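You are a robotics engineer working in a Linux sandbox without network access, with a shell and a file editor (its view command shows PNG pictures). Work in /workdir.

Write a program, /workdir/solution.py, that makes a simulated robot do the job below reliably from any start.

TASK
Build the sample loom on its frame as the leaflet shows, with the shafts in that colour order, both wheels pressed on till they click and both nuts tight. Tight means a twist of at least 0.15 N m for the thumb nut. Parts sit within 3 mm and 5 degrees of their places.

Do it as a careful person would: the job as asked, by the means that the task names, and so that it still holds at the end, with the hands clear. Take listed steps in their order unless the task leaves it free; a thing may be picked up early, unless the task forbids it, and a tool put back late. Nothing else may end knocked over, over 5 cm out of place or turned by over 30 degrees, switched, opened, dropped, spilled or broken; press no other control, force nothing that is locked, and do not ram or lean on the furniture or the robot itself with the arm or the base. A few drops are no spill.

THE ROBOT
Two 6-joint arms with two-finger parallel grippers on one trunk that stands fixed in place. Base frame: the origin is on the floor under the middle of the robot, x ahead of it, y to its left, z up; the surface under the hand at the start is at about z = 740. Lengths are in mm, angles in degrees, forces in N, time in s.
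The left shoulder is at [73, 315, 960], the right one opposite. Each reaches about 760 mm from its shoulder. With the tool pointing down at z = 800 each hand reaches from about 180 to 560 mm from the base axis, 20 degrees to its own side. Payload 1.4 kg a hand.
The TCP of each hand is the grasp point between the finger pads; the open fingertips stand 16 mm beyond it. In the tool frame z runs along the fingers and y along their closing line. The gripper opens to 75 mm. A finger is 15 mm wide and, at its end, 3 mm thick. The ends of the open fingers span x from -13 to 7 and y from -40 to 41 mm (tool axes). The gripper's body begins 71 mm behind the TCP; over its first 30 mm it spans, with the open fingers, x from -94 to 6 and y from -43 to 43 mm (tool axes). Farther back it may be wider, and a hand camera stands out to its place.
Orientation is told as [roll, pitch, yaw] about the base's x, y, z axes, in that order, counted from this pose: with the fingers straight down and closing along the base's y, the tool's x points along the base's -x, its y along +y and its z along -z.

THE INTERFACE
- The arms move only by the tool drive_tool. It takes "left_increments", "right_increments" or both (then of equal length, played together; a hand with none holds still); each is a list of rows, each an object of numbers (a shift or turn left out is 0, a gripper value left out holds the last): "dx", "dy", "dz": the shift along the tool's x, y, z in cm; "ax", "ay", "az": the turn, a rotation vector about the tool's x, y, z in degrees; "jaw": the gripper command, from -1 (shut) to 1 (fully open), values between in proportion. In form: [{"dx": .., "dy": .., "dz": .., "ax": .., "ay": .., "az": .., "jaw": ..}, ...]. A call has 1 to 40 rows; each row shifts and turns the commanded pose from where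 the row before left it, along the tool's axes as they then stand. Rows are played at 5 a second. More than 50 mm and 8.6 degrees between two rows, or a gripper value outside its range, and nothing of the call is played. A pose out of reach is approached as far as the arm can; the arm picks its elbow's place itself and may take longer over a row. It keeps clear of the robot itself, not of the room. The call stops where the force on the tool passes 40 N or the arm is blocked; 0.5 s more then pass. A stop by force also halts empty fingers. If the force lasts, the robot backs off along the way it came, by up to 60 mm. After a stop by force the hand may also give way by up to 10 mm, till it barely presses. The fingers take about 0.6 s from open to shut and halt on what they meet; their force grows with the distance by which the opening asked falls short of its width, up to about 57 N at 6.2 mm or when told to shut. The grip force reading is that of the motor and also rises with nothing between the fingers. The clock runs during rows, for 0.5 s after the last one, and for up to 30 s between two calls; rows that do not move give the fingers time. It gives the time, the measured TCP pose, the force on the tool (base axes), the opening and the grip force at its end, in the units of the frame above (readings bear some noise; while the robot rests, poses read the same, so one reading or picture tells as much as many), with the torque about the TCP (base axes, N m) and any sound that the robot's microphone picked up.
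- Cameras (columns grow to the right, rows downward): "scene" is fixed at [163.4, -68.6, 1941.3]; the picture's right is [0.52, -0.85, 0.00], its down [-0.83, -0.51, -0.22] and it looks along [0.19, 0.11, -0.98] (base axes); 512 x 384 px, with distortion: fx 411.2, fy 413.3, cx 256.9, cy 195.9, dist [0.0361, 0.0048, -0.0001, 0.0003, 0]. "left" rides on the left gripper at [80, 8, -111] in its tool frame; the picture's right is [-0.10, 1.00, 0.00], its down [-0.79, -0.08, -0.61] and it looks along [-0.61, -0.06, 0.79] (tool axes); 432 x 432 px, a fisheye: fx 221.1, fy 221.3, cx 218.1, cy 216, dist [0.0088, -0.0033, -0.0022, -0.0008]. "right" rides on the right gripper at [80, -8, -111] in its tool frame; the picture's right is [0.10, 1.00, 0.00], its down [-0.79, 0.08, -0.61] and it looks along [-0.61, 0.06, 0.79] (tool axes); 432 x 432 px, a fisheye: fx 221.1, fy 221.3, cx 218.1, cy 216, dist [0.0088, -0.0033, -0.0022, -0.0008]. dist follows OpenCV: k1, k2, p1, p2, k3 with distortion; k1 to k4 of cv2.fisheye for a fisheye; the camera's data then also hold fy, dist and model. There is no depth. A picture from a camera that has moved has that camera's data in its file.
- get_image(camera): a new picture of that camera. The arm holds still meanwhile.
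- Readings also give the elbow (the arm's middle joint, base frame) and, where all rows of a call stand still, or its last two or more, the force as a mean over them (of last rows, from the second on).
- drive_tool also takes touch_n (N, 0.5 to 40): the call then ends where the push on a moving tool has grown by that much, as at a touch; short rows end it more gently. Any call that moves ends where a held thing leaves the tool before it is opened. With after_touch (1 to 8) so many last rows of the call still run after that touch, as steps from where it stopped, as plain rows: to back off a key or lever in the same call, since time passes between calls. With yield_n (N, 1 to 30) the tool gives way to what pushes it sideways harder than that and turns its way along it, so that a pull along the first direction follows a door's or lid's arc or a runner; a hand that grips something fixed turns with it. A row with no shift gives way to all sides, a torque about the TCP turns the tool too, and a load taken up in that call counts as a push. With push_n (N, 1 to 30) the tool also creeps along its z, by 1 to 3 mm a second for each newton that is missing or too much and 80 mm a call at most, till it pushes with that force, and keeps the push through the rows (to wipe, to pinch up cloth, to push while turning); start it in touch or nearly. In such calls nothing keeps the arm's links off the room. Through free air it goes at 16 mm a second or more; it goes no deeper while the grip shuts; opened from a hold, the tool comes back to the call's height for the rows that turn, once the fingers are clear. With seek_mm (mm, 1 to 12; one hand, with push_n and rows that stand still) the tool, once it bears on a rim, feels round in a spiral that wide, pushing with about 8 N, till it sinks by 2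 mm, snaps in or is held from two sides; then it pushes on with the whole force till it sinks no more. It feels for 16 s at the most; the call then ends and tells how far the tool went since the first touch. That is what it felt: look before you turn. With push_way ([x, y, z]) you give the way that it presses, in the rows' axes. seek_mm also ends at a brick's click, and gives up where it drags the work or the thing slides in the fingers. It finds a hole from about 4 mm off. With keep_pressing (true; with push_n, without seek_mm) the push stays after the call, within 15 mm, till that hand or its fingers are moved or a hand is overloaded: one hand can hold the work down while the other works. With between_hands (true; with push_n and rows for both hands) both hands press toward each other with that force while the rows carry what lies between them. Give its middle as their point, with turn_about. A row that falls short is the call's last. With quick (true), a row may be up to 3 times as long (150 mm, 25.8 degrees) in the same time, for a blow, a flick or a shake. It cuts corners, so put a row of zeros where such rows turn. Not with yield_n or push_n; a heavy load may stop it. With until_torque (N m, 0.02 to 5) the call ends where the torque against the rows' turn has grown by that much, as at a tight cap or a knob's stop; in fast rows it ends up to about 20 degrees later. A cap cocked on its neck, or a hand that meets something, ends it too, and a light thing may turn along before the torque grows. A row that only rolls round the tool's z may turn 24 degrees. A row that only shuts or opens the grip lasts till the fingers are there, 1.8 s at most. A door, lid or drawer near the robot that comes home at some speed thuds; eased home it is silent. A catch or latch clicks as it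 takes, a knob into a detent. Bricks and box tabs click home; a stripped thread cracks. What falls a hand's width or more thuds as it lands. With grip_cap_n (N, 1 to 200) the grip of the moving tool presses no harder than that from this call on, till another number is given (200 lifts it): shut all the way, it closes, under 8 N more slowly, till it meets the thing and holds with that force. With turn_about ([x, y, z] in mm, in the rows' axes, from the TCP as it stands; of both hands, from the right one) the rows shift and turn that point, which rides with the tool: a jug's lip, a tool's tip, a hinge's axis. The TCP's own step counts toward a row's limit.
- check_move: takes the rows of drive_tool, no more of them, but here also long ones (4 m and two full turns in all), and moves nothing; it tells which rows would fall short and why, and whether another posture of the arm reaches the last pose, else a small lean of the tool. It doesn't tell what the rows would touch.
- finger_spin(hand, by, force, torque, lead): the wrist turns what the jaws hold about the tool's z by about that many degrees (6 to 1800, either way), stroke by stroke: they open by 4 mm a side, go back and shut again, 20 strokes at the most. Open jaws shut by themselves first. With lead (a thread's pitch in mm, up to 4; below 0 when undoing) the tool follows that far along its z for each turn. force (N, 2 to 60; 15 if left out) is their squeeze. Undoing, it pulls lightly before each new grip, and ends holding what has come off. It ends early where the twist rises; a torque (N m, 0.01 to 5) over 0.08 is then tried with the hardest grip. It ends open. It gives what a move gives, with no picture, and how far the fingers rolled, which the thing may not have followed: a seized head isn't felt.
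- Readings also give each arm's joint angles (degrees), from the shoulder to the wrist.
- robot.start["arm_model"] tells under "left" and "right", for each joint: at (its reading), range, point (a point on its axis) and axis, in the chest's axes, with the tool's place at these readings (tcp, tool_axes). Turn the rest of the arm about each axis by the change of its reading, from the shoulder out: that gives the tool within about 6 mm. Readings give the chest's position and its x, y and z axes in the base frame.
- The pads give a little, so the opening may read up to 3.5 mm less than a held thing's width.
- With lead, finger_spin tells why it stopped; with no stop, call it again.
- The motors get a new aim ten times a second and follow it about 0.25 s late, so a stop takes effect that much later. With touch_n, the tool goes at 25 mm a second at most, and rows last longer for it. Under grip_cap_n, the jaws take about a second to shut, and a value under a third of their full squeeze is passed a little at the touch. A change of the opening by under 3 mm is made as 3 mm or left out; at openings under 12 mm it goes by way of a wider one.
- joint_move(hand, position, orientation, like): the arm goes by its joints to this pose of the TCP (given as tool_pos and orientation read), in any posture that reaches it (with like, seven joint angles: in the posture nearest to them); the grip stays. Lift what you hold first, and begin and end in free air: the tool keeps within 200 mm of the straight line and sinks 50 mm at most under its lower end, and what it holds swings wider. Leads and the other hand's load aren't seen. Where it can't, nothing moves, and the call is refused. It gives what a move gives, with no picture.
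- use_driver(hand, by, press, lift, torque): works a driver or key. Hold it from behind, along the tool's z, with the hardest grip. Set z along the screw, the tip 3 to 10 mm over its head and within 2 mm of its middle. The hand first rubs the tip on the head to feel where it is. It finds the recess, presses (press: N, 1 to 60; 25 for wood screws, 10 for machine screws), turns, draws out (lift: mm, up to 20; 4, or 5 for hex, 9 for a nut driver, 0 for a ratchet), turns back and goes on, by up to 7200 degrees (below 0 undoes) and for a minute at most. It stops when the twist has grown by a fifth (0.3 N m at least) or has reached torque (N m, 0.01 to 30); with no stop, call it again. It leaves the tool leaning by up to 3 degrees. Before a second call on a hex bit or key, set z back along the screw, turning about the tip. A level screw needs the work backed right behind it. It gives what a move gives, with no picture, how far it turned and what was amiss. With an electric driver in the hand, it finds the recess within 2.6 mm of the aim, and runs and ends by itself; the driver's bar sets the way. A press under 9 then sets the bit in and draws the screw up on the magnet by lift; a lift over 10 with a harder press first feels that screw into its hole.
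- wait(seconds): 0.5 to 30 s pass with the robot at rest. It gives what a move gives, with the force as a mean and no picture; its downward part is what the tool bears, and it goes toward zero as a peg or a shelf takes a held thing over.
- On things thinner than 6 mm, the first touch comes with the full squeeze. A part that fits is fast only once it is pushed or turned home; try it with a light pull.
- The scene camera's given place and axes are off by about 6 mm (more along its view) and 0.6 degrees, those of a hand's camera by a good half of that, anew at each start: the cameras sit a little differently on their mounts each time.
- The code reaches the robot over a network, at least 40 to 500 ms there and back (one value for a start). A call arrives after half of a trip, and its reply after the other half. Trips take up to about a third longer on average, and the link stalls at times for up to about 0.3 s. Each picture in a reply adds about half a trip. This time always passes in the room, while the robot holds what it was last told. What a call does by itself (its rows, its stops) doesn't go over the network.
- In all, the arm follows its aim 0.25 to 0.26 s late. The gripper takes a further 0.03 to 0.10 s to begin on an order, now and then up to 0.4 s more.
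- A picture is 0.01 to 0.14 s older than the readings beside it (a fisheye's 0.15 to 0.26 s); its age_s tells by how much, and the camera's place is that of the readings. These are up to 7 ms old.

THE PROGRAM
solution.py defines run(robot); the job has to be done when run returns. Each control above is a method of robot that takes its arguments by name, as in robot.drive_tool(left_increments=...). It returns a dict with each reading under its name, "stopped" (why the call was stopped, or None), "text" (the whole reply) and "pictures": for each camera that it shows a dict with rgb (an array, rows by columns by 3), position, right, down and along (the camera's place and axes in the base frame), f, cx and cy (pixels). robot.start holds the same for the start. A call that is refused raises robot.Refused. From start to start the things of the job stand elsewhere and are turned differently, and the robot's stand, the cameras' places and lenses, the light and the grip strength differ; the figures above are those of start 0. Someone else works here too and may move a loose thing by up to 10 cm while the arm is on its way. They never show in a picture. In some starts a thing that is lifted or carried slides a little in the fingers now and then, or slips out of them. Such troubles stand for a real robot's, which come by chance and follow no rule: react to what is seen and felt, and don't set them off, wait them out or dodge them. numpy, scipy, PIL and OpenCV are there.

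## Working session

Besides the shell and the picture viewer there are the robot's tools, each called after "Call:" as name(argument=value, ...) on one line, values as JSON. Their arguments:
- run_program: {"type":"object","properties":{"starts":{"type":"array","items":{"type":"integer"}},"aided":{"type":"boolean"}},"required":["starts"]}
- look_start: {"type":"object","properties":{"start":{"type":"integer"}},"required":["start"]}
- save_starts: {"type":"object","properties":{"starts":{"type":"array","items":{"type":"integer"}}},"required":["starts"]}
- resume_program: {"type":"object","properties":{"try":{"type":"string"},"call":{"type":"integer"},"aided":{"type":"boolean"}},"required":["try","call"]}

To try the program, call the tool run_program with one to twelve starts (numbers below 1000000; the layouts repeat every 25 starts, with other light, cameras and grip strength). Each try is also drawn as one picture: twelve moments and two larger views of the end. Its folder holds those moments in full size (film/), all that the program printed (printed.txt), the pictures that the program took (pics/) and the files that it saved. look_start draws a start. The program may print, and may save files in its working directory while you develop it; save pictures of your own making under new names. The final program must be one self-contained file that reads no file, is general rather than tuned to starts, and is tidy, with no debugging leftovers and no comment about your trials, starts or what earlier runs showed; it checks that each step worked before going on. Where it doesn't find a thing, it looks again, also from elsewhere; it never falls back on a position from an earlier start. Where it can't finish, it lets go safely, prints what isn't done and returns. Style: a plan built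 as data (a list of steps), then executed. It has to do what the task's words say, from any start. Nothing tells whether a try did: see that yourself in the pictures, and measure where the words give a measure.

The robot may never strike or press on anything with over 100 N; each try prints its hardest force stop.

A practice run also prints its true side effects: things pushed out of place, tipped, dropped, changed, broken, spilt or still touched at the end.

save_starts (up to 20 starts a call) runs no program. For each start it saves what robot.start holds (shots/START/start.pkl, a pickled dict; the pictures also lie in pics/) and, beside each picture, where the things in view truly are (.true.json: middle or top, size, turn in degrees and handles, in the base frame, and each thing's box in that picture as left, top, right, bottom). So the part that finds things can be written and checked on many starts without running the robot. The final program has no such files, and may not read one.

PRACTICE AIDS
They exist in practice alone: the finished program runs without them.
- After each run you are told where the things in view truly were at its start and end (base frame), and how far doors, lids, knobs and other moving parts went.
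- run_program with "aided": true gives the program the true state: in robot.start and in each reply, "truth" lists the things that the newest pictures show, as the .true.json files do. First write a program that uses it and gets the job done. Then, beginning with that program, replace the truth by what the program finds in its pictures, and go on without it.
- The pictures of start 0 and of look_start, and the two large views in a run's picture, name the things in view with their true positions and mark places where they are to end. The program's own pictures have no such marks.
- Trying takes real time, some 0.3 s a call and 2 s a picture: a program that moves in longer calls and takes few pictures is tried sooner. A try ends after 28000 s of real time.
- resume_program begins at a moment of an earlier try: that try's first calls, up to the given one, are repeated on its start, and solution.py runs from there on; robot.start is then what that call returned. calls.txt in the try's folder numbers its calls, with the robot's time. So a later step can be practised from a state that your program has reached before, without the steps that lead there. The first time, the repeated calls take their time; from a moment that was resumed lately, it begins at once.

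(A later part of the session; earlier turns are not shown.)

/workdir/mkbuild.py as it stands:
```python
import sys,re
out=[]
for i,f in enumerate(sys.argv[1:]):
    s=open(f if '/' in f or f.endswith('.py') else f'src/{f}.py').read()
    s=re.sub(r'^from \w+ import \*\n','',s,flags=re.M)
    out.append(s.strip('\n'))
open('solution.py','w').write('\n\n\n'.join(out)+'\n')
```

```bash
cd /workdir; wc -l src/*.py; cat mk.sh; cat devrun.py dfull.py; cat rep.py
```

```text
   145 src/arm.py
   159 src/belief.py
   309 src/bench.py
   577 src/build.py
    55 src/geo.py
    80 src/grasps.py
    91 src/hand.py
    55 src/kin.py
    96 src/kit.py
    24 src/main.py
   243 src/plan.py
    59 src/search.py
   124 src/shapes.py
    33 src/steps.py
   119 src/track.py
   141 src/vis.py
  2310 total
python3 mkbuild.py geo kin shapes vis kit belief track hand search arm grasps plan bench steps build "$@"
import pickle,os,time,traceback
np.set_printoptions(precision=1,suppress=True,linewidth=200)
class Counted:
    def __init__(self,robot): self.robot=robot;self.n=0;self.start=robot.start;self.Refused=robot.Refused;self.t=0;self.T={}
    def __getattr__(self,k):
        f=getattr(self.robot,k)
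        def g(**a):
            self.n+=1;t0=time.time();r=f(**a);T=self.T.setdefault(k,[0,0,0]);T[0]+=1;T[1]+=time.time()-t0;T[2]+=r.get('time_s',self.t)-self.t;self.t=r.get('time_s',self.t)
            for line in r['text'].split('\n'):
                if any(w in line.lower() for w in ('sound','heard','click','thud','crack','short')): log('   >>',k,line[:200])
            if r.get('stopped'): log('   >> stopped',k,r['stopped'])
            return r
        return g
LOGF=open('log.txt','a',buffering=1) if os.path.basename(os.getcwd())!='workdir' else open('/tmp/log.txt','w')
def log(*a): print(*[np.array2string(x,separator=' ').replace('\n','') if isinstance(x,np.ndarray) else (f'{x:.2f}' if isinstance(x,float) else x) for x in a],file=LOGF)
def state_of(b):
    M=b.belief.members;ix=lambda t:None if t is None else M.index(t)
    return dict(belief=b.belief.save(),parents=[ix(getattr(m,'parent',None)) for m in M],scene=[ix(t) for t in b.scene],placed=[ix(t) for t in b.placed],lay={ix(t):v for t,v in b.lay.items()},pulled=b.rack_pulled,
      arms={h:dict({k:getattr(a,k) for k in ('q','play_state','opening','known_command','trim','lens','reply')},load=ix(a.load),grasp=a.grasp and tuple(a.grasp)) for h,a in b.arms.items()})
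def restore(b,s):
    M=b.belief.members;n=len(b.belief.cov);b.belief.restore(s['belief']);b.belief.cov=np.pad(b.belief.cov,(0,n-len(b.belief.cov)));b.scene=[M[i] for i in s['scene']]
    b.placed={M[i] for i in s.get('placed',[])};b.lay={M[i]:v for i,v in s.get('lay',{}).items()};b.rack_pulled=s.get('pulled',False)
    for m,p in zip(M,s['parents']):
        if hasattr(m,'parent'): m.parent=None if p is None else M[p]
    for h,a in b.arms.items():
        d=dict(s['arms'][h]);d['load']=None if d['load'] is None else M[d['load']];d['grasp']=d['grasp'] and Grasp(*d['grasp']);d.setdefault('known_command',d.pop('command',None));a.__dict__.update(d)
def overlay(p,s=2):
    im=cv2.resize(np.ascontiguousarray(p.rgb[:,:,::-1]),None,fx=s,fy=s,interpolation=cv2.INTER_CUBIC)
    m=cv2.resize((p.room>0).astype(np.uint8),None,fx=s,fy=s,interpolation=cv2.INTER_NEAREST)
    cv2.drawContours(im,cv2.findContours(m,cv2.RETR_LIST,cv2.CHAIN_APPROX_NONE)[0],-1,(255,255,0),1)
    for k,(e,w,d) in enumerate(p.fits[:1]+p.fits[1:][-1:]):
        for q,ww in zip(e['pixel']+e['normal']*d[:,None],w):
            x,y=np.round((q+0.5)*s-0.5).astype(int);im[y:y+1+k,x:x+1+k]=((0,255,0) if k else (255,255,0)) if ww>0.4 else (255,0,255)
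    return np.ascontiguousarray(im[:int(320*s)][::-1,::-1])
class Dev(Builder):
    def __init__(self,robot):
        self.R=Counted(robot);super().__init__(self.R);self.t0=time.time();os.makedirs('o',exist_ok=True)
    def snap(self,*arms):
        P=super().snap(*arms)
        pickle.dump((state_of(self),[a.hand for a in arms]),open(f'o/{self.R.n:04d}.pkl','wb'))
        return P
    def note(self,tag,*w):
        head=f'{self.R.n:4d} {self.R.t:5.0f}s {tag}'
        if tag in('look','found','survey'):
            cv2.imwrite(f'o/{self.R.n:04d}.jpg',np.hstack([overlay(p) for p in w[1]]),[cv2.IMWRITE_JPEG_QUALITY,88])
            if tag=='look': log(head,w[0].kind,len(w[1]),'share',float(w[2][0]),'seen',int(w[2][2]),'WIDE'*w[2][3])
            elif tag=='found': log(head,w[0].kind,float(w[1][0].share),w[0].place[:3,3],rotvec(w[0].place[:3,:3])/DEG)
            else: log(head,int(w[0].seen),float(w[0].share))
        elif tag=='chain': log(head,*[f'{h.arm.hand} c={h.cost:.1f} p={h.grasp.tool[:3,3].round()} z={h.grasp.tool[:3,2].round(1)} y={h.grasp.tool[:3,1].round(1)} |' for h in w[0]])
        else: log(head,*w)
    def checkpoint(self,name):
        pickle.dump(state_of(self),open(f'cp_{self.R.n}.pkl','wb'));log(f'=== {name} call {self.R.n} t {self.R.t:.0f} real {time.time()-self.t0:.0f} cpu {time.process_time():.0f}',*[f'{k[:3]} {v[0]}/{v[1]:.0f}/{v[2]:.0f}' for k,v in self.R.T.items()])
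    def carry_out(self,step):
        self.checkpoint(step.part)
        try: return super().carry_out(step)
        except Exception:
            log(traceback.format_exc());raise
    def review(self):
        self.checkpoint('review');r=super().review();log('amiss',[s.part for s in r]);return r
    def resume(self,run,call):
        restore(self,pickle.load(open(f'/workdir/runs/{run}/cp_{call}.pkl','rb')));self.R.n=call
STEP={s.part:s for s in PLAN}
def closeups(b,arm,point,toward,n,spreadv=0.6,near=45,seed=0,roomy=14):
    """camera poses close to a point"""
    rng=np.random.default_rng(seed);bodies=b.bodies();other=balls_of(arm.other);found=[]
    for _ in range(9000):
        t=unit(np.array(toward)+spreadv*rng.normal(size=3));sight=rot(X*rng.uniform(15,42)*DEG)@rot(Y*rng.uniform(-25,25)*DEG)@Z
        turn=Rotation.align_vectors([t,rng.normal(size=3)],[sight,X],[1e6,1])[0].as_matrix();d=rng.uniform(near,near+90)
        tool=pose(point-t*d,turn)@inv(arm.camera.value);q,m=arm.solve(tool)
        if m>5:
            B=balls_of(arm,q)
            if clearance(B,bodies)>roomy and gap_between(B,other)>25:
                dist=cast([(x.shape,x.place) for x in b.scene if x.parent is not arm],pose(point-t*d),t[None])[0][0]
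                if dist>d-16: found.append((d,t,tool))
        if len(found)>150: break
    out=[]
    while found and len(out)<n:
        k=min(range(len(found)),key=lambda i:found[i][0]+(40*np.arccos(min(1,found[i][1]@unit(np.array(toward)))) if not out else 120*max(0,0.9-min(np.linalg.norm(found[i][1]-o[1]) for o in out))))
        out.append(found.pop(k))
    return out
def inspect(b,hand,name,point,toward,n,**k):
    arm=b.arms[hand]
    for d,t,tool in closeups(b,arm,point,toward,n,**k):
        try: b.move(arm,tool)
        except Trouble as e: log(e);continue
        p,=b.snap(arm);f=b.orient(arm,p);b.note('survey',f,[p]);log('   ',name,float(d),t)
def run(robot):
    builder, undone = Dev(robot), {step.part: "not begun" for step in PLAN}
    def work_through(steps):
        for step in steps:
            if all(mate == "frame" or builder.parts[mate] in builder.placed for _, mate in step.mates):
                undone[step.part] = builder.carry_out(step)
    try:
        builder.survey()
        work_through(PLAN)
        amiss = builder.review()
        work_through([step for step in PLAN if undone[step.part] or step in amiss])
        builder.stand_clear()
    except Exception:
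        log(traceback.format_exc())
    builder.checkpoint('end')
    log('UNDONE',{k:v for k,v in undone.items() if v});print('UNDONE',{k:v for k,v in undone.items() if v})
def rep(f,*pairs):
    p=f if '.' in f else f'src/{f}.py';s=open(p).read()
    for a,b in zip(pairs[::2],pairs[1::2]):
        assert s.count(a)==1,(f,a,s.count(a))
        s=s.replace(a,b)
    open(p,'w').write(s)
def between(f,a,b,new):
    p=f if '.' in f else f'src/{f}.py';s=open(p).read();i=s.index(a);j=s.index(b,i) if b else len(s);open(p,'w').write(s[:i]+new+s[j:])
```

```bash
cd /workdir; cat src/geo.py src/kin.py src/shapes.py
```

```text
import cv2
import numpy as np
from scipy.spatial.transform import Rotation

# ---------------------------------------------------------------- rigid poses (mm, radians inside)
DEG = np.pi / 180
X, Y, Z = np.eye(3)
POINTING_DOWN = np.diag([-1.0, 1.0, -1.0])


def rot(vector):
    return cv2.Rodrigues(np.asarray(vector, float))[0]


def rotvec(matrix):
    return Rotation.from_matrix(matrix).as_rotvec()


def pose(position=(0, 0, 0), turn=None):
    out = np.eye(4)
    out[:3, 3] = position
    if turn is not None:
        out[:3, :3] = turn
    return out


def yawed(x, y, z, degrees=0.0):
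    return pose((x, y, z), rot(Z * degrees * DEG))


def inv(t):
    return pose(-t[:3, :3].T @ t[:3, 3], t[:3, :3].T)


def apply(t, points):
    return np.asarray(points, float) @ t[:3, :3].T + t[:3, 3]


def nudged(t, twist):
    """The pose t, shifted and turned along its own axes."""
    return t @ pose(twist[:3], rot(twist[3:]))


def offset(a, b):
    """The twist that nudges pose a onto pose b."""
    d = inv(a) @ b
    return np.r_[d[:3, 3], rotvec(d[:3, :3])]


def shifted(t, shift):
    return pose(shift) @ t


def unit(v):
    return v / (np.linalg.norm(v, axis=-1, keepdims=True) + 1e-12)
from geo import *

# ---------------------------------------------------------------- the arms' kinematics
SIDE = {"left": -1, "right": 1}
JOINT_MIN = np.array([-148, -88, 2, -88, 2, -118]) * DEG
JOINT_MAX = np.array([173, 118, 175, 88, 178, 118]) * DEG
SHOULDER_OUT, UPPER_ARM, FOREARM, WRIST = 20.0, 264.0, (245.0, 60.0), 74.0
FLANGE_TO_TOOL = pose((166.3, 0, -44), [[0, 0, 1], [0, 1, 0], [-1, 0, 0]])
TOOL_TO_FLANGE = inv(FLANGE_TO_TOOL)


def arm_base(hand):
    return np.array([60.0, -300.0 * SIDE[hand], 960.0])


def link_poses(hand, q):
    """The pose of each link, at its joint, and last that of the tool."""
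    s = SIDE[hand]
    steps = [(arm_base(hand), Z * s * q[0]), (X * SHOULDER_OUT, Y * q[1]), (Z * UPPER_ARM, Y * (q[2] - np.pi / 2)),
             (X * FOREARM[0] + Z * FOREARM[1], Y * q[3]), (X * WRIST, Z * s * (np.pi / 2 - q[4])), (X * 0, X * s * q[5])]
    links = [np.eye(4)]
    for position, turn in steps:
        links.append(links[-1] @ pose(position, rot(turn)))
    return links[1:] + [links[-1] @ FLANGE_TO_TOOL]


def forward(hand, q):
    return link_poses(hand, q)[-1]


def jacobian(hand, q):
    """The tool's shift and turn, in base axes, for each joint."""
    *links, tool = link_poses(hand, q)
    s = SIDE[hand]
    axes = np.array([link[:3, :3] @ a for link, a in zip(links, (Z * s, Y, Y, Y, -Z * s, X * s))])
    return np.c_[np.cross(axes, tool[:3, 3] - np.array([link[:3, 3] for link in links])), axes].T


def inverse(hand, tool, offsets):
    """Joint angles for tool poses, and the margin (degrees) left to the limits of joints that read less by the offsets."""
    s = SIDE[hand]
    flange = tool @ TOOL_TO_FLANGE
    x, y, z = np.moveaxis(flange[..., :3, 3] - arm_base(hand), -1, 0)
    heading = np.arctan2(y, x)
    cos, sin = np.cos(heading)[..., None], np.sin(heading)[..., None]
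    ahead, across = cos * flange[..., 0, :] + sin * flange[..., 1, :], cos * flange[..., 1, :] - sin * flange[..., 0, :]
    pitch, swing = np.arctan2(-flange[..., 2, 0], ahead[..., 0]), np.arcsin(np.clip(across[..., 0], -1, 1))
    roll = np.arctan2(-across[..., 2], across[..., 1])
    out, up = np.hypot(x, y) - SHOULDER_OUT - WRIST * np.cos(pitch), z + WRIST * np.sin(pitch)
    span, fore = np.hypot(out, up), np.hypot(*FOREARM)
    bend = np.arccos(np.clip((span ** 2 - UPPER_ARM ** 2 - fore ** 2) / (2 * UPPER_ARM * fore), -1, 1))
    shoulder = np.arctan2(out, up) - np.arctan2(fore * np.sin(bend), UPPER_ARM + fore * np.cos(bend))
    elbow = bend + np.arctan2(FOREARM[1], FOREARM[0])
    q = np.stack([s * heading, shoulder, elbow, pitch + np.pi / 2 - shoulder - elbow, np.pi / 2 - s * swing, s * roll], -1)
    return q, np.minimum(np.minimum(q - offsets - JOINT_MIN, JOINT_MAX + offsets - q).min(-1) / DEG, (UPPER_ARM + fore - span) / 2)
from geo import *

# ---------------------------------------------------------------- solids made of boxes and cylinders
# How each material looks when it faces up: log brightness, red over green, and yellow over blue.
LOOKS = {
    "table": (4.44, -0.05, 0.17), "wood": (5.05, 0.19, 0.32), "tray": (4.74, 0.17, 0.28), "peg": (5.22, 0.1, 0.21),
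    "dark": (4.45, 0.27, 0.29), "cloth": (5.4, 0.05, 0.09), "steel": (5.04, 0.06, 0.12), "black": (4.25, 0.09, 0.12),
    "brass": (4.8, 0.25, 0.72), "hole": (4.07, 0.34, 0.52), "red": (4.7, 0.72, 0.39), "yellow": (5.1, 0.2, 0.65),
    "green": (4.68, -0.34, 0.18), "blue": (4.58, -0.18, -0.22), "wires": (4.85, 0.1, 0.19)}
MATERIALS = list(LOOKS)


def box(material, x, y, z):
    return MATERIALS.index(material), -1, np.sort(np.array([x, y, z], float), 1).T


def rod(material, axis, centre, radius, span):
    """A cylinder along an axis; centre gives the two other coordinates."""
    limits = [(c - radius, c + radius) for c in centre]
    limits.insert(axis, span)
    return MATERIALS.index(material), axis, np.sort(np.array(limits, float), 1).T


def both(half):
    return -half, half


class Shape:
    def __init__(self, solids, spacing=5.0):
        self.material = np.array([s[0] for s in solids])
        self.axis = np.array([s[1] for s in solids])
        self.lo = np.array([s[2][0] for s in solids])
        self.hi = np.array([s[2][1] for s in solids])
        self.spacing = spacing
        self.edges = self._fixed_edges()
        self.bounds = np.array([self.lo.min(0), self.hi.max(0)])
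        skin = self.points(self.outline(np.array([900.0, 1, 1])))
        self.skin = skin[np.unique(np.round(skin / 7), axis=0, return_index=True)[1]]

    def _along(self, length):
        n = max(1, int(round(length / self.spacing)), 2 if length > 5 else 1)
        return (np.arange(n) + 0.5) / n

    def _material_at(self, points):
        u = (points[:, None] - self.lo) / (self.hi - self.lo) * 2 - 1
        inside = (np.abs(u) < 1).all(2)
        across = np.arange(3) != self.axis[:, None]
        inside &= (self.axis < 0) | ((u * u * across).sum(2) < 1)
        return np.where(inside.any(1), self.material[inside.argmax(1)], -1)

    def _fixed_edges(self):
        """Samples (solid, place within its box, tangent) of the edges that show on the surface."""
        rows = []
        for k, (axis, size) in enumerate(zip(self.axis, self.hi - self.lo)):
            for a in range(3) if axis < 0 else [axis]:
                ea, eb, ec = np.roll(np.eye(3), -a, 0)
                if axis < 0:
                    rows += [np.r_[k, s * ea + i * eb + j * ec, ea, eb]
                             for s in self._along(size[a]) for i in (0, 1) for j in (0, 1) if size[a] > 2.5]
                    continue
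                n = max(10, int(np.pi * (size @ eb) / self.spacing * 1.3))
                for angle in np.arange(n) * 2 * np.pi / n:
                    out = np.cos(angle) * eb + np.sin(angle) * ec
                    rows += [np.r_[k, end * ea + (eb + ec + out) / 2, np.cross(ea, out), out] for end in (0, 1)]
        rows = np.array(rows)
        points = self.points(rows)
        u, v = rows[:, 7:10] * 0.08, np.cross(rows[:, 4:7], rows[:, 7:10]) * 0.08
        a, b, c, d = (self._material_at(points + i * u + j * v) for i, j in ((1, 1), (1, -1), (-1, -1), (-1, 1)))
        keep = ~((a == b) & (c == d) | (a == d) & (b == c)) & (np.min([a, b, c, d], 0) < 0)
        _, first = np.unique(np.round(points[keep] / 0.7), axis=0, return_index=True)
        return rows[keep][np.sort(first), :7]

    def points(self, rows):
        k = rows[:, 0].astype(int)
        return self.lo[k] + rows[:, 1:4] * (self.hi[k] - self.lo[k])

    def outline(self, eye):
        """Edge samples as seen from a point: the fixed ones and the cylinders' flanks."""
        rows = [self.edges]
        for k in np.flatnonzero((self.axis >= 0) & (self.material != MATERIALS.index("hole"))):
            size, ea = self.hi[k] - self.lo[k], np.eye(3)[self.axis[k]]
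            to_eye = (eye - (self.lo[k] + self.hi[k]) / 2) * (1 - ea)
            ratio = size[self.axis[k] - 1] / 2 / (np.linalg.norm(to_eye) + 1e-9)
            if ratio < 0.9:
                s = self._along(size @ ea)[:, None]
                for side in both(np.sqrt(1 - ratio ** 2)):
                    out = ratio * unit(to_eye) + side * np.cross(ea, unit(to_eye))
                    rows.append(np.c_[np.full(len(s), k), s * ea + (1 - ea + out) / 2, np.tile(ea, (len(s), 1))])
        return np.vstack(rows)

    def distance(self, points):
        """From each point to the surface (below 0 inside)."""
        d = np.abs(points[:, None] - (self.lo + self.hi) / 2) - (self.hi - self.lo) / 2
        for k in np.flatnonzero(self.axis >= 0):
            across, radius = np.arange(3) != self.axis[k], (self.hi[k] - self.lo[k])[self.axis[k] - 1] / 2
            d[:, k, across] = np.c_[np.linalg.norm(d[:, k, across] + radius, axis=1) - radius, np.full(len(d), -1e3)]
        return (np.linalg.norm(np.maximum(d, 0), axis=2) + np.minimum(d.max(2), 0)).min(1)

    def cast(self, eye, rays):
        """The rays that hit, and for each its distance, material and surface normal."""
        recip = 1 / np.where(np.abs(rays) < 1e-9, 1e-9, rays)
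        a, b = (self.lo.min(0) - eye) * recip, (self.hi.max(0) - eye) * recip
        some = np.flatnonzero(np.maximum(np.minimum(a, b).max(1), 0) < np.maximum(a, b).min(1))
        rays, recip = rays[some], recip[some].T[:, :, None].astype(np.float32)
        a = (self.lo - eye).T[:, None].astype(np.float32) * recip
        b = (self.hi - eye).T[:, None].astype(np.float32) * recip
        enter, leave = np.minimum(a, b), np.maximum(a, b)
        for k in np.flatnonzero(self.axis >= 0):
            across = np.arange(3) != self.axis[k]
            d, o = rays[:, across], (eye - (self.lo[k] + self.hi[k]) / 2)[across]
            dd, od = (d * d).sum(1) + 1e-12, d @ o
            square = od * od - dd * (o @ o - ((self.hi[k] - self.lo[k])[across][0] / 2) ** 2)
            half = np.where(square > 0, np.sqrt(np.abs(square)), -1.0)
            enter[across, :, k], leave[across, :, k] = (-od - half) / dd, (-od + half) / dd
        near = enter.max(0)
        near[(near > leave.min(0)) | (near < 0)] = np.inf
        k = near.argmin(1)
        hit = np.flatnonzero(np.isfinite(near[np.arange(len(k)), k]))
        k, rays = k[hit], rays[hit]
        distance, face = near[hit, k], enter[:, hit, k].argmax(0)
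        normal = -np.eye(3)[face] * np.sign(rays)
        radial = (eye + rays * distance[:, None] - (self.lo[k] + self.hi[k]) / 2) * (np.arange(3) != self.axis[k, None])
        flank = (self.axis[k] >= 0) & (face != self.axis[k])
        return some[hit], distance, self.material[k], np.where(flank[:, None], unit(radial), normal)
```

```bash
cd /workdir; cat src/vis.py src/kit.py src/belief.py
```

```text
from shapes import *

# ---------------------------------------------------------------- pictures and edge matching
TABLE_Z, BURNT_OUT = 740.0, 238
LOOK, SHADING = np.array(list(LOOKS.values())), np.array([0.5, -0.08, -0.12])
TO_LIGHT_AND_HUE = np.array([[0.35, 0.45, 0.2], [1, -1, 0], [0.35, 0.35, -0.7]])
FUZZY = [MATERIALS.index(m) for m in ("steel", "brass", "wires")]


class Picture:
    """A hand camera's fisheye picture. Points and rays are in the camera's axes."""

    def __init__(self, data, hidden=None):
        self.rgb, self.fits = np.asarray(data["rgb"]), []
        self.focal = np.array([data["f"], data["fy"]])
        self.centre = np.array([data["cx"], data["cy"]])
        self.angles = np.linspace(0, 1.6, 801)
        self.radii = self.angles * (1 + sum(k * self.angles ** (2 * i + 2) for i, k in enumerate(data["dist"])))
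        self.smooth = cv2.GaussianBlur(self.rgb.astype(np.float32), (0, 0), 0.6)
        self.coarse = (np.log(cv2.GaussianBlur(self.smooth, (0, 0), 0.9) + 12) @ TO_LIGHT_AND_HUE.T).astype(np.float32)
        rows, cols = self.rgb.shape[:2]
        free = np.hypot(*np.meshgrid(np.arange(cols) - data["cx"], np.arange(rows) - data["cy"])) < 0.545 * cols
        free[[0, -1]] = free[:, [0, -1]] = False
        if hidden is not None:
            free &= ~hidden(self)
        self.room = cv2.distanceTransform(free.astype(np.uint8), cv2.DIST_L2, 3)

    def project(self, points):
        across = np.hypot(points[..., 0], points[..., 1]) + 1e-9
        radius = np.interp(np.arctan2(across, points[..., 2]), self.angles, self.radii)
        return points[..., :2] * (radius / across)[..., None] * self.focal + self.centre

    def rays(self, pixels):
        flat = (pixels - self.centre) / self.focal
        angle = np.interp(np.linalg.norm(flat, axis=-1), self.radii, self.angles)[..., None]
        return np.concatenate([unit(flat) * np.sin(angle), np.cos(angle)], -1)

    @staticmethod
    def sample(image, pixels):
        pixels = pixels.astype(np.float32)
        return cv2.remap(image, pixels[..., 0], pixels[..., 1], cv2.INTER_LINEAR)

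    def clearance(self, pixels):
        """How far pixels lie from the rim of the picture and from the hand itself."""
        col, row = np.clip(np.round(pixels).astype(int), 0, np.array(self.room.shape[::-1]) - 1).T
        return self.room[row, col].T


def cast(bodies, camera, rays):
    """What the rays meet: distance, body number (-1 for the table), material and normal."""
    rays = rays @ camera[:3, :3].T
    distance = np.minimum((camera[2, 3] - TABLE_Z + 15) / np.maximum(-rays[:, 2], 1e-6), 5000)
    who, material, normal = np.full(len(rays), -1), np.zeros(len(rays), int), np.tile(Z, (len(rays), 1))
    for number, (shape, place) in enumerate(bodies):
        hit, d, m, n = shape.cast(apply(inv(place), camera[:3, 3]), rays @ place[:3, :3])
        nearer = d < distance[hit]
        hit = hit[nearer]
        distance[hit], who[hit], material[hit], normal[hit] = d[nearer], number, m[nearer], n[nearer] @ place[:3, :3].T
    return distance, who, material, normal


def visible_edges(picture, camera, bodies, wanted, gap=2.5, clip=True):
    """Edge samples of the wanted bodies that should show cleanly, with the colour step expected across each."""
    found = []
    for number in wanted:
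        shape, place = bodies[number]
        local = inv(camera) @ place
        rows = shape.outline(inv(local)[:3, 3])
        points = apply(local, shape.points(rows))
        pixels = picture.project(points)
        tangent = picture.project(points + 0.5 * rows[:, 4:7] @ local[:3, :3].T) - pixels
        keep = ((picture.clearance(pixels) > 3) | (not clip)) & (points[:, 2] > 20) & (np.linalg.norm(tangent, axis=1) > 0.08)
        cells = np.c_[pixels[keep] // gap, np.round(unit(tangent[keep])), np.linalg.norm(points[keep], axis=1) // 6]
        keep = np.flatnonzero(keep)[np.unique(cells, axis=0, return_index=True)[1]]
        found.append((np.full(len(keep), number), rows[keep], shape.points(rows[keep]), pixels[keep],
                      unit(tangent[keep])[:, ::-1] * (1, -1), np.linalg.norm(points[keep], axis=1)))
    names = "body", "row", "point", "pixel", "normal", "range"
    edges = {name: np.concatenate([f[i] for f in found]) for i, name in enumerate(names)}

    def beside(px):
        spots = edges["pixel"] + np.array(both(px))[:, None, None] * edges["normal"]
        return [a.reshape(2, len(edges["body"]), *a.shape[1:]) for a in cast(bodies, camera, picture.rays(spots).reshape(-1, 3))]

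    distance, who = beside(0.05)[:2]
    keep = ((who == edges["body"]) & (np.abs(distance - edges["range"]) < 2.5)).any(0) & (distance.min(0) > edges["range"] - 3)
    edges = {name: values[keep] for name, values in edges.items()}
    (distance, who, material, normal), (_, who_far, material_far, normal_far) = beside(0.5), beside(2.2)
    clean = ((who == who_far) & (material == material_far) & ((normal * normal_far).sum(2) > 0.6)).all(0)
    look = LOOK[material] + SHADING * (normal_far[..., 2:] - 1)
    edges.update(step=look[1] - look[0], look=look.swapaxes(0, 1), who=who.T, material=material.T)
    edges["vague"] = np.isin(material, FUZZY).any(0) | (distance.max(0) > 900)
    distinct = (material[0] != material[1]) | ((normal[0] * normal[1]).sum(1) < 0.5) | (np.abs(distance[0] - distance[1]) > 8)
    keep = clean & distinct
    return {name: values[keep] for name, values in edges.items()}


def unshaded(difference):
    """A difference in look, less the change of hue that comes with more or less light."""
    return difference + difference[..., :1] * (0, 0.13, 0.18)


def edge_candidates(picture, edges, reach, count=4):
    """Colour steps across each edge sample: their offsets (px) and how well each suits the expected step."""
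    offsets = np.arange(-reach - 2, reach + 2.1, 0.5)
    normal = edges["normal"][:, None]
    line = edges["pixel"][:, None] + offsets[:, None] * normal
    colour = sum(picture.sample(picture.smooth, line + s * normal[..., ::-1] * (1, -1)) for s in (-1.2, 0, 1.2)) / 3
    slope = np.linalg.norm(colour[:, 2:] - colour[:, :-2], axis=2)[:, 2:-2]
    light, clipped = np.log(colour + 12), colour > BURNT_OUT
    rise, expected = light[:, 8:] - light[:, :-8], edges["step"][:, None] @ np.linalg.inv(TO_LIGHT_AND_HUE.T)
    expected = np.where(np.where(expected > rise, clipped[:, 8:], clipped[:, :-8]), rise, expected) @ TO_LIGHT_AND_HUE.T
    step, before, here, after = rise @ TO_LIGHT_AND_HUE.T, slope[:, :-2], slope[:, 1:-1], slope[:, 2:]
    spread = np.array([0.35, 0.07, 0.08]) + np.array([0.15, 0.2, 0.2]) * np.abs(edges["step"][:, None]) + 0.15 * edges["vague"][:, None, None]
    misfit = ((unshaded(step - expected) / spread) ** 2).sum(2)
    strength = (step * step * (1, 3, 3)).sum(2)
    suits = strength / (strength + 0.15 ** 2) * (1 + misfit / 6) ** -3
    suits *= (here > before) & (here >= after) & (here > 2.0) & (picture.clearance(line[:, 4:-4]) > 2)
    exact = offsets[4:-4] + 0.25 * (before - after) / np.minimum(before - 2 * here + after, -1e-6)
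    best = np.argsort(-suits, 1)[:, :count]
    return np.take_along_axis(exact, best, 1), np.take_along_axis(suits, best, 1)


def lies_on_edge(picture, edges, shifts):
    """Whether the picture changes across each shifted edge sample, in whatever colours; and whether it could, not being burnt out."""
    normal, spots = edges["normal"][:, None, None], edges["pixel"] + edges["normal"] * shifts[:, None]
    grid = spots[:, None, None] + np.arange(-4, 4.1, 0.5)[:, None, None] * normal + np.array([-2, 0, 2])[:, None] * normal[..., ::-1] * (1, -1)
    colour = picture.sample(picture.smooth, grid.reshape(len(spots), -1, 2)).reshape(*grid.shape[:3], 3)
    light = np.log(colour + 12)
    across = np.linalg.norm((light[:, 3:] - light[:, :-3]).mean(2), axis=2)
    along = np.linalg.norm((light[:, 5:12, 2] - light[:, 5:12, 0]).mean(1), axis=1) * 1.5 / 4
    peak = across[:, 5:9].max(1)
    return (peak > 0.035) & (peak > 2.5 * along) & (peak > 0.9 * across[:, 3:11].max(1)), colour[:, 2:-2].min((1, 2, 3)) < BURNT_OUT - 8


def edge_rows(picture, local, edges, pick):
    """How far (px) edge samples move across themselves with a nudge of their body."""
    points, normal = edges["point"][pick], edges["normal"][pick]
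    seen = apply(local, points)
    pixels = picture.project(seen)
    gradient = np.stack([((picture.project(seen + 0.1 * axis) - pixels) * normal).sum(1) * 10 for axis in local[:3, :3].T], 1)
    return np.c_[gradient, np.cross(points, gradient)]
from shapes import *

# ---------------------------------------------------------------- the kit (x to the back of the loom, y to its left)
RAIL_TOP, CORNER_TOP, AXLE_HEIGHT, SIDE_Y = 75.2, 100.3, 58.0, 113.0
ROLLER_X, BEAM_X = {"front": -112.0, "back": 108.0}, {"front": -149.0, "back": 149.0}
POST_X, ARM_X = 18.0, -70.0
POST_HEIGHT, ARM_HEIGHT, TENON = 145.0, 95.0, 24.0
GROOVES = {"red": -27.0, "yellow": -9.0, "green": 9.0, "blue": 27.0}
LEAFLET_LEAN = pose(turn=rot(Y * 28.3 * DEG))
KNOBS = {"red": 66.0, "yellow": 22.0, "green": -22.0, "blue": -66.0}


def gaps_left(span, cuts):
    """The pieces of a span that remain between the cuts."""
    return np.reshape(sorted([*span, *np.ravel(cuts)]), (-1, 2))


def frame_solids():
    mortises = [ARM_X + np.array(both(7.5)), POST_X + np.array(both(25.5))]
    slots = [x + np.array(both(6.5)) for x in ROLLER_X.values()]
    solids = [box("wood", x, both(101), (4, 25)) for x in ((-89.8, -30.2), (40.5, 100))]
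    for s in both(1):
        y, z = (s * 101, s * 125), (52, RAIL_TOP)
        solids += [box("wood", both(160), y, (4, 52))] + [box("wood", x, y, z) for x in gaps_left(both(160), mortises + slots)]
        for x in mortises:
            solids += [box("wood", x, s * wall, z) for wall in gaps_left((101, 125), (108.5, 117.5))]
            solids += [box("hole", x, (s * 108.5, s * 117.5), (52, RAIL_TOP - 0.1))]
        for e in both(1):
            solids += [box("wood", (e * 138, e * 160), y, (RAIL_TOP, CORNER_TOP)),
                       rod("peg", 2, (e * BEAM_X["back"], s * SIDE_Y), 3.8, (CORNER_TOP, CORNER_TOP + 14))]
    return solids


def tray_floor(x, y):
    return ([box("tray", x, y, (0, 8))] + [box("tray", rim, y, (8, 12)) for rim in ((x[0], x[0] + 6), (x[1] - 6, x[1]))]
            + [box("tray", x, rim, (8, 12)) for rim in ((y[0], y[0] + 6), (y[1] - 6, y[1]))])


def tray_solids():
    cradles = gaps_left((-135.5, -35.5), (-122, -108, -62, -48))
    return (tray_floor((-146.3, 238.3), both(150)) + [box("tray", x, (s * 105, s * 121), (8, 30)) for x in cradles for s in both(1)]
            + [box("tray", (131, 226), (s * 87, s * 99), (8, 18)) for s in both(1)])


def rack_solids():
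    combs = [box("tray", (-17, 185), (s * 80, s * 100), (8, 38)) for s in both(1)]
    return tray_floor((-27, 303), (-167.3, 123.4)) + combs + [box("tray", (213, 279), (-95, 106), (8, 35.3))]


def grooved(material, half, height, grooves, tenon):
    ribs = gaps_left(both(half), [x + np.array(both(4.5)) for x in grooves])
    return ([box(material, both(half), (-4, 12), (0, height)), box(material, both(tenon), both(4), (-TENON, 0))]
            + [box(material, x, (-12, -4), (0, height)) for x in ribs])


def sash(material, height):
    return ([box(material, both(4), both(108), z) for z in ((0, 13), (height - 13, height))]
            + [box(material, both(4), (s * 96, s * 108), (13, height - 13)) for s in both(1)]
            + [box("wires", both(0.3), both(96), (13, height - 13))])


def holes(y, radius, height):
    return [rod("hole", 2, (0, at), radius, (-0.1, height + 0.1)) for at in both(y)]


def kit_shapes():
    solids = {
        "frame": frame_solids(), "tray": tray_solids(), "rack": rack_solids(), "leaflet": [box("cloth", (0, 1), both(210.5), (0, 302.5))],
        "roller": [rod("cloth", 1, (0, 0), 15.3, both(87)), rod("wood", 1, (0, 0), 13.7, both(100.3)),
                   rod("steel", 1, (0, 0), 5.7, (-126.5, 127)), rod("steel", 1, (0, 0), 4.6, (-140, -126.5))],
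        "wheel": [rod("black", 1, (0, 0), 23.6, both(9)), rod("hole", 1, (0, 0), 4.8, both(9.1))],
        "beam": [box("wood", both(11), both(125), (0, 18))] + holes(SIDE_Y, 4.4, 18),
        "post": grooved("wood", 44, POST_HEIGHT, GROOVES.values(), 25) + [rod("steel", 2, (0, 0), 2.9, (POST_HEIGHT, 168.7))],
        "top": [box("wood", (s * 38, s * 51), both(128), (0, 12)) for s in both(1)]
        + [box("wood", both(38), (s * 89, s * 128), (0, 12)) for s in both(1)] + holes(SIDE_Y, 3.8, 12),
        "nut": [rod("brass", 2, (0, 0), 13.85, (7, 16)), rod("brass", 2, (0, 0), 6.8, (0, 7)), rod("hole", 2, (0, 0), 3.3, (-0.1, 16.1))],
        "arm": grooved("dark", 13, ARM_HEIGHT, [0], 7) + [rod("peg", 2, (0, 4), 3.3, (ARM_HEIGHT, 107.5))],
        "reed": sash("black", 93),
        "cap": [box("dark", both(12), both(128), (0, 18)), box("dark", both(6.8), both(38), (18, 34))] + holes(117, 4.1, 18)}
    for colour, y in KNOBS.items():
        solids[colour] = sash(colour, 100) + [box(colour, both(4), (y - 8, y + 8), (100, 164)),
                                              box(colour, both(6.3), (y - 12, y + 12), (164, 188))]
    return {kind: Shape(parts, 2.5 if kind == "nut" else 5.0) for kind, parts in solids.items()}


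# How the kit is packed: each part's kind, its holder and its pose there.
PACKING = {
    "front roller": ("roller", "tray", yawed(-115, 0, 27)), "back roller": ("roller", "tray", yawed(-55, 0, 27)),
    "front beam": ("beam", "tray", yawed(0, 0, 8)), "back beam": ("beam", "tray", yawed(52, 0, 8)),
    "beater cap": ("cap", "tray", yawed(105, 0, 8)), "castle top": ("top", "tray", yawed(178, 0, 18)),
    "reed": ("reed", "rack", yawed(0, 0, 12)),
    **{colour + " shaft": (colour, "rack", yawed(42 * (i + 1), 0, 12)) for i, colour in enumerate(GROOVES)},
    "left post": ("post", "rack", yawed(246, 88, 36)), "right post": ("post", "rack", yawed(246, -77, 36, 180)),
    "left beater arm": ("arm", "rack", yawed(246, 33, 36)), "right beater arm": ("arm", "rack", yawed(246, -22, 36, 180)),
    "front wheel": ("wheel", "rack", yawed(21, -140, 32)), "back wheel": ("wheel", "rack", yawed(101, -140, 32)),
    "right nut": ("nut", "rack", yawed(183, -140, 8)), "left nut": ("nut", "rack", yawed(263, -140, 8))}
from kin import *
from vis import *
from kit import *

# ---------------------------------------------------------------- where things are, and how well that is known
def spread(shift, turn):
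    """Standard deviations of a twist, from mm and degrees."""
    return np.r_[np.broadcast_to(shift, 3), np.broadcast_to(turn, 3) * DEG]


def adjoint(t):
    out = np.kron(np.eye(2), t[:3, :3])
    out[:3, 3:] = np.cross(t[:3, 3], t[:3, :3].T).T
    return out


class Belief:
    """One Gaussian over the errors of both arms and the poses of all things."""

    def __init__(self):
        self.cov = np.zeros((0, 0))
        self.members = []

    def enrol(self, member, sigma):
        start = len(self.cov)
        self.cov = np.pad(self.cov, (0, len(sigma)))
        slot = slice(start, len(self.cov))
        self.cov[slot, slot] = np.diag(sigma ** 2)
        self.members.append(member)
        return slot

    def correct(self, step):
        for member in self.members:
            member.correct(step[member.slot])

    def learn(self, gain, information):
        cov = self.cov - gain @ (np.eye(len(information)) - np.linalg.inv(information)) @ gain.T
        self.cov = (cov + cov.T) / 2

    def save(self):
        return self.cov.copy(), [member.value.copy() for member in self.members]

    def restore(self, saved):
        self.cov = saved[0].copy()
        for member, value in zip(self.members, saved[1]):
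            member.value = value.copy()

    def fade(self, slot, kept, sigma):
        self.cov[slot] *= kept
        self.cov[:, slot] *= kept
        self.cov[slot, slot] += np.diag(sigma ** 2)


class Thing:
    """A rigid thing whose pose (value) is counted from a parent: a fixture, an arm, or None for the room."""

    def __init__(self, belief, kind, shape, parent, place, sigma):
        self.belief, self.kind, self.shape, self.parent, self.value = belief, kind, shape, parent, place
        self.slot = belief.enrol(self, sigma)

    @property
    def place(self):
        return self.value if self.parent is None else self.parent.place @ self.value

    def correct(self, step):
        self.value = nudged(self.value, step)

    def sensitivity(self):
        """The thing's twist, in its own axes, for each error in the belief."""
        out = np.zeros((6, len(self.belief.cov))) if self.parent is None else adjoint(inv(self.value)) @ self.parent.sensitivity()
        out[:, self.slot] += np.eye(6)
        return out

    def relative_to(self, other):
        local = inv(other.place) @ self.place
        return local, self.sensitivity() - adjoint(inv(local)) @ other.sensitivity()

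    def put(self, parent, place, sigma, axes=np.eye(4)):
        self.parent, self.value = parent, place
        self.belief.fade(self.slot, 0, np.zeros(6))
        self.loosen(sigma, axes)

    def loosen(self, sigma, axes=np.eye(4)):
        """Add doubt; sigma holds for the given axes on the thing."""
        root = adjoint(axes) * sigma
        self.belief.cov[self.slot, self.slot] += root @ root.T


class ArmModel:
    """An arm's true tool pose: the read joint angles plus fixed offsets, sag under load, backlash and a drifting slack."""
    USUAL = np.array([[0] * 6, [0, 0.05, 0.045, 0.26, 0.42, 0], [-0.1, 0, 0, 0, -0.07, 0], [0] * 6]) * DEG
    DOUBT = np.array([[0.6, 0.8, 0.8, 1.2, 2.0, 5.0], [0.01, 0.025, 0.04, 0.12, 0.25, 0.1],
                      [0.05, 0.01, 0.01, 0.03, 0.05, 0.04], [0.07, 0.06, 0.07, 0.14, 0.15, 0.15]]) * DEG
    MASSES = np.array([(0, 0, 0, 0), (1.3, 0, 0, 132), (0.95, 130, 0, 55), (0.45, 60, 0, 30), (0.35, 20, 0, 0), (0.75, 75, 0, -10)])

    def __init__(self, belief, hand):
        self.belief, self.hand, self.value = belief, hand, self.USUAL.ravel()
        self.slot = belief.enrol(self, self.DOUBT.ravel())
        self.q, self.play_state, self.opening, self.cached = np.zeros(6), np.zeros(6), 75.0, (None, None)
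        s = SIDE[hand]
        axes = np.array([[0.0975 * s, 0.9953, 0], [-0.787, 0.077 * s, -0.6122], [-0.6093, 0.0597 * s, 0.7907]])
        mount = pose((80.3, -7.85 * s, -110.2), Rotation.from_matrix(axes.T).as_matrix())
        self.camera = Thing(belief, "camera", None, self, mount, spread((2.5, 2.5, 5.5), 0.4))

    def correct(self, step):
        self.value = self.value + step

    def take_reading(self, reply):
        """Joint angles, sharpened by the tool pose that is read with them."""
        hand, q = self.hand, np.delete(reply[self.hand + "_joint angles"], 2) * DEG
        turn = Rotation.from_euler("xyz", reply[hand + "_orientation"], degrees=True).as_matrix() @ POINTING_DOWN
        tool, weight = forward(hand, q), 1 / spread(0.1, 0.04)
        error = np.r_[reply[hand + "_tool_pos"] - tool[:3, 3], rotvec(turn @ tool[:3, :3].T)]
        system = np.vstack([jacobian(hand, q) * weight[:, None], np.eye(6) / (0.04 * DEG)])
        q = q + np.linalg.lstsq(system, np.r_[error * weight, np.zeros(6)], rcond=None)[0]
        self.slacken(np.exp(-np.linalg.norm(q - self.q) / (25 * DEG)))
        self.play_state = np.clip(self.play_state + (q - self.q) / (0.11 * DEG), -1, 1)
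        self.q, self.opening = q, reply[hand + "_gripper_width"]

    def slacken(self, kept):
        self.value = self.value * np.repeat([1, 1, 1, kept], 6)
        self.belief.fade(slice(self.slot.stop - 6, self.slot.stop), kept, self.DOUBT[3] * np.sqrt(1 - kept ** 2))

    def doubt(self, times):
        self.belief.fade(slice(self.slot.stop - 6, self.slot.stop), 1.0, self.DOUBT[3] * times)

    def burden(self, q):
        """The torque (N m) of the arm's own weight on each joint."""
        links, s = np.array(link_poses(self.hand, q)[:6]), SIDE[self.hand]
        axes = np.einsum("nij,nj->ni", links[:, :3, :3], [Z * s, Y, Y, Y, -Z * s, X * s])
        levers = (np.einsum("nij,nj->ni", links[:, :3, :3], self.MASSES[:, 1:]) + links[:, :3, 3]) - links[:, None, :3, 3]
        moments = (np.triu(np.tile(self.MASSES[:, 0], (6, 1)))[..., None] * levers).sum(1) * 9.81e-3
        return moments[:, 0] * axes[:, 1] - moments[:, 1] * axes[:, 0]

    def error_terms(self, q):
        return np.c_[np.eye(6), np.diag(self.burden(q)), np.diag(self.play_state), np.eye(6)]

    @property
    def joints(self):
        """The true joint angles."""
        key = self.q.tobytes(), self.value.tobytes()
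        if self.cached[0] != key:
            self.cached = key, self.q + self.error_terms(self.q) @ self.value
        return self.cached[1]

    @property
    def place(self):
        return forward(self.hand, self.joints)

    def sensitivity(self):
        out = np.zeros((6, len(self.belief.cov)))
        out[:, self.slot] = np.kron(np.eye(2), self.place[:3, :3].T) @ jacobian(self.hand, self.joints) @ self.error_terms(self.q)
        return out

    def solve(self, tool):
        return inverse(self.hand, tool, self.value[:6])

    def reading_at(self, joints):
        return joints - self.error_terms(joints) @ self.value
```

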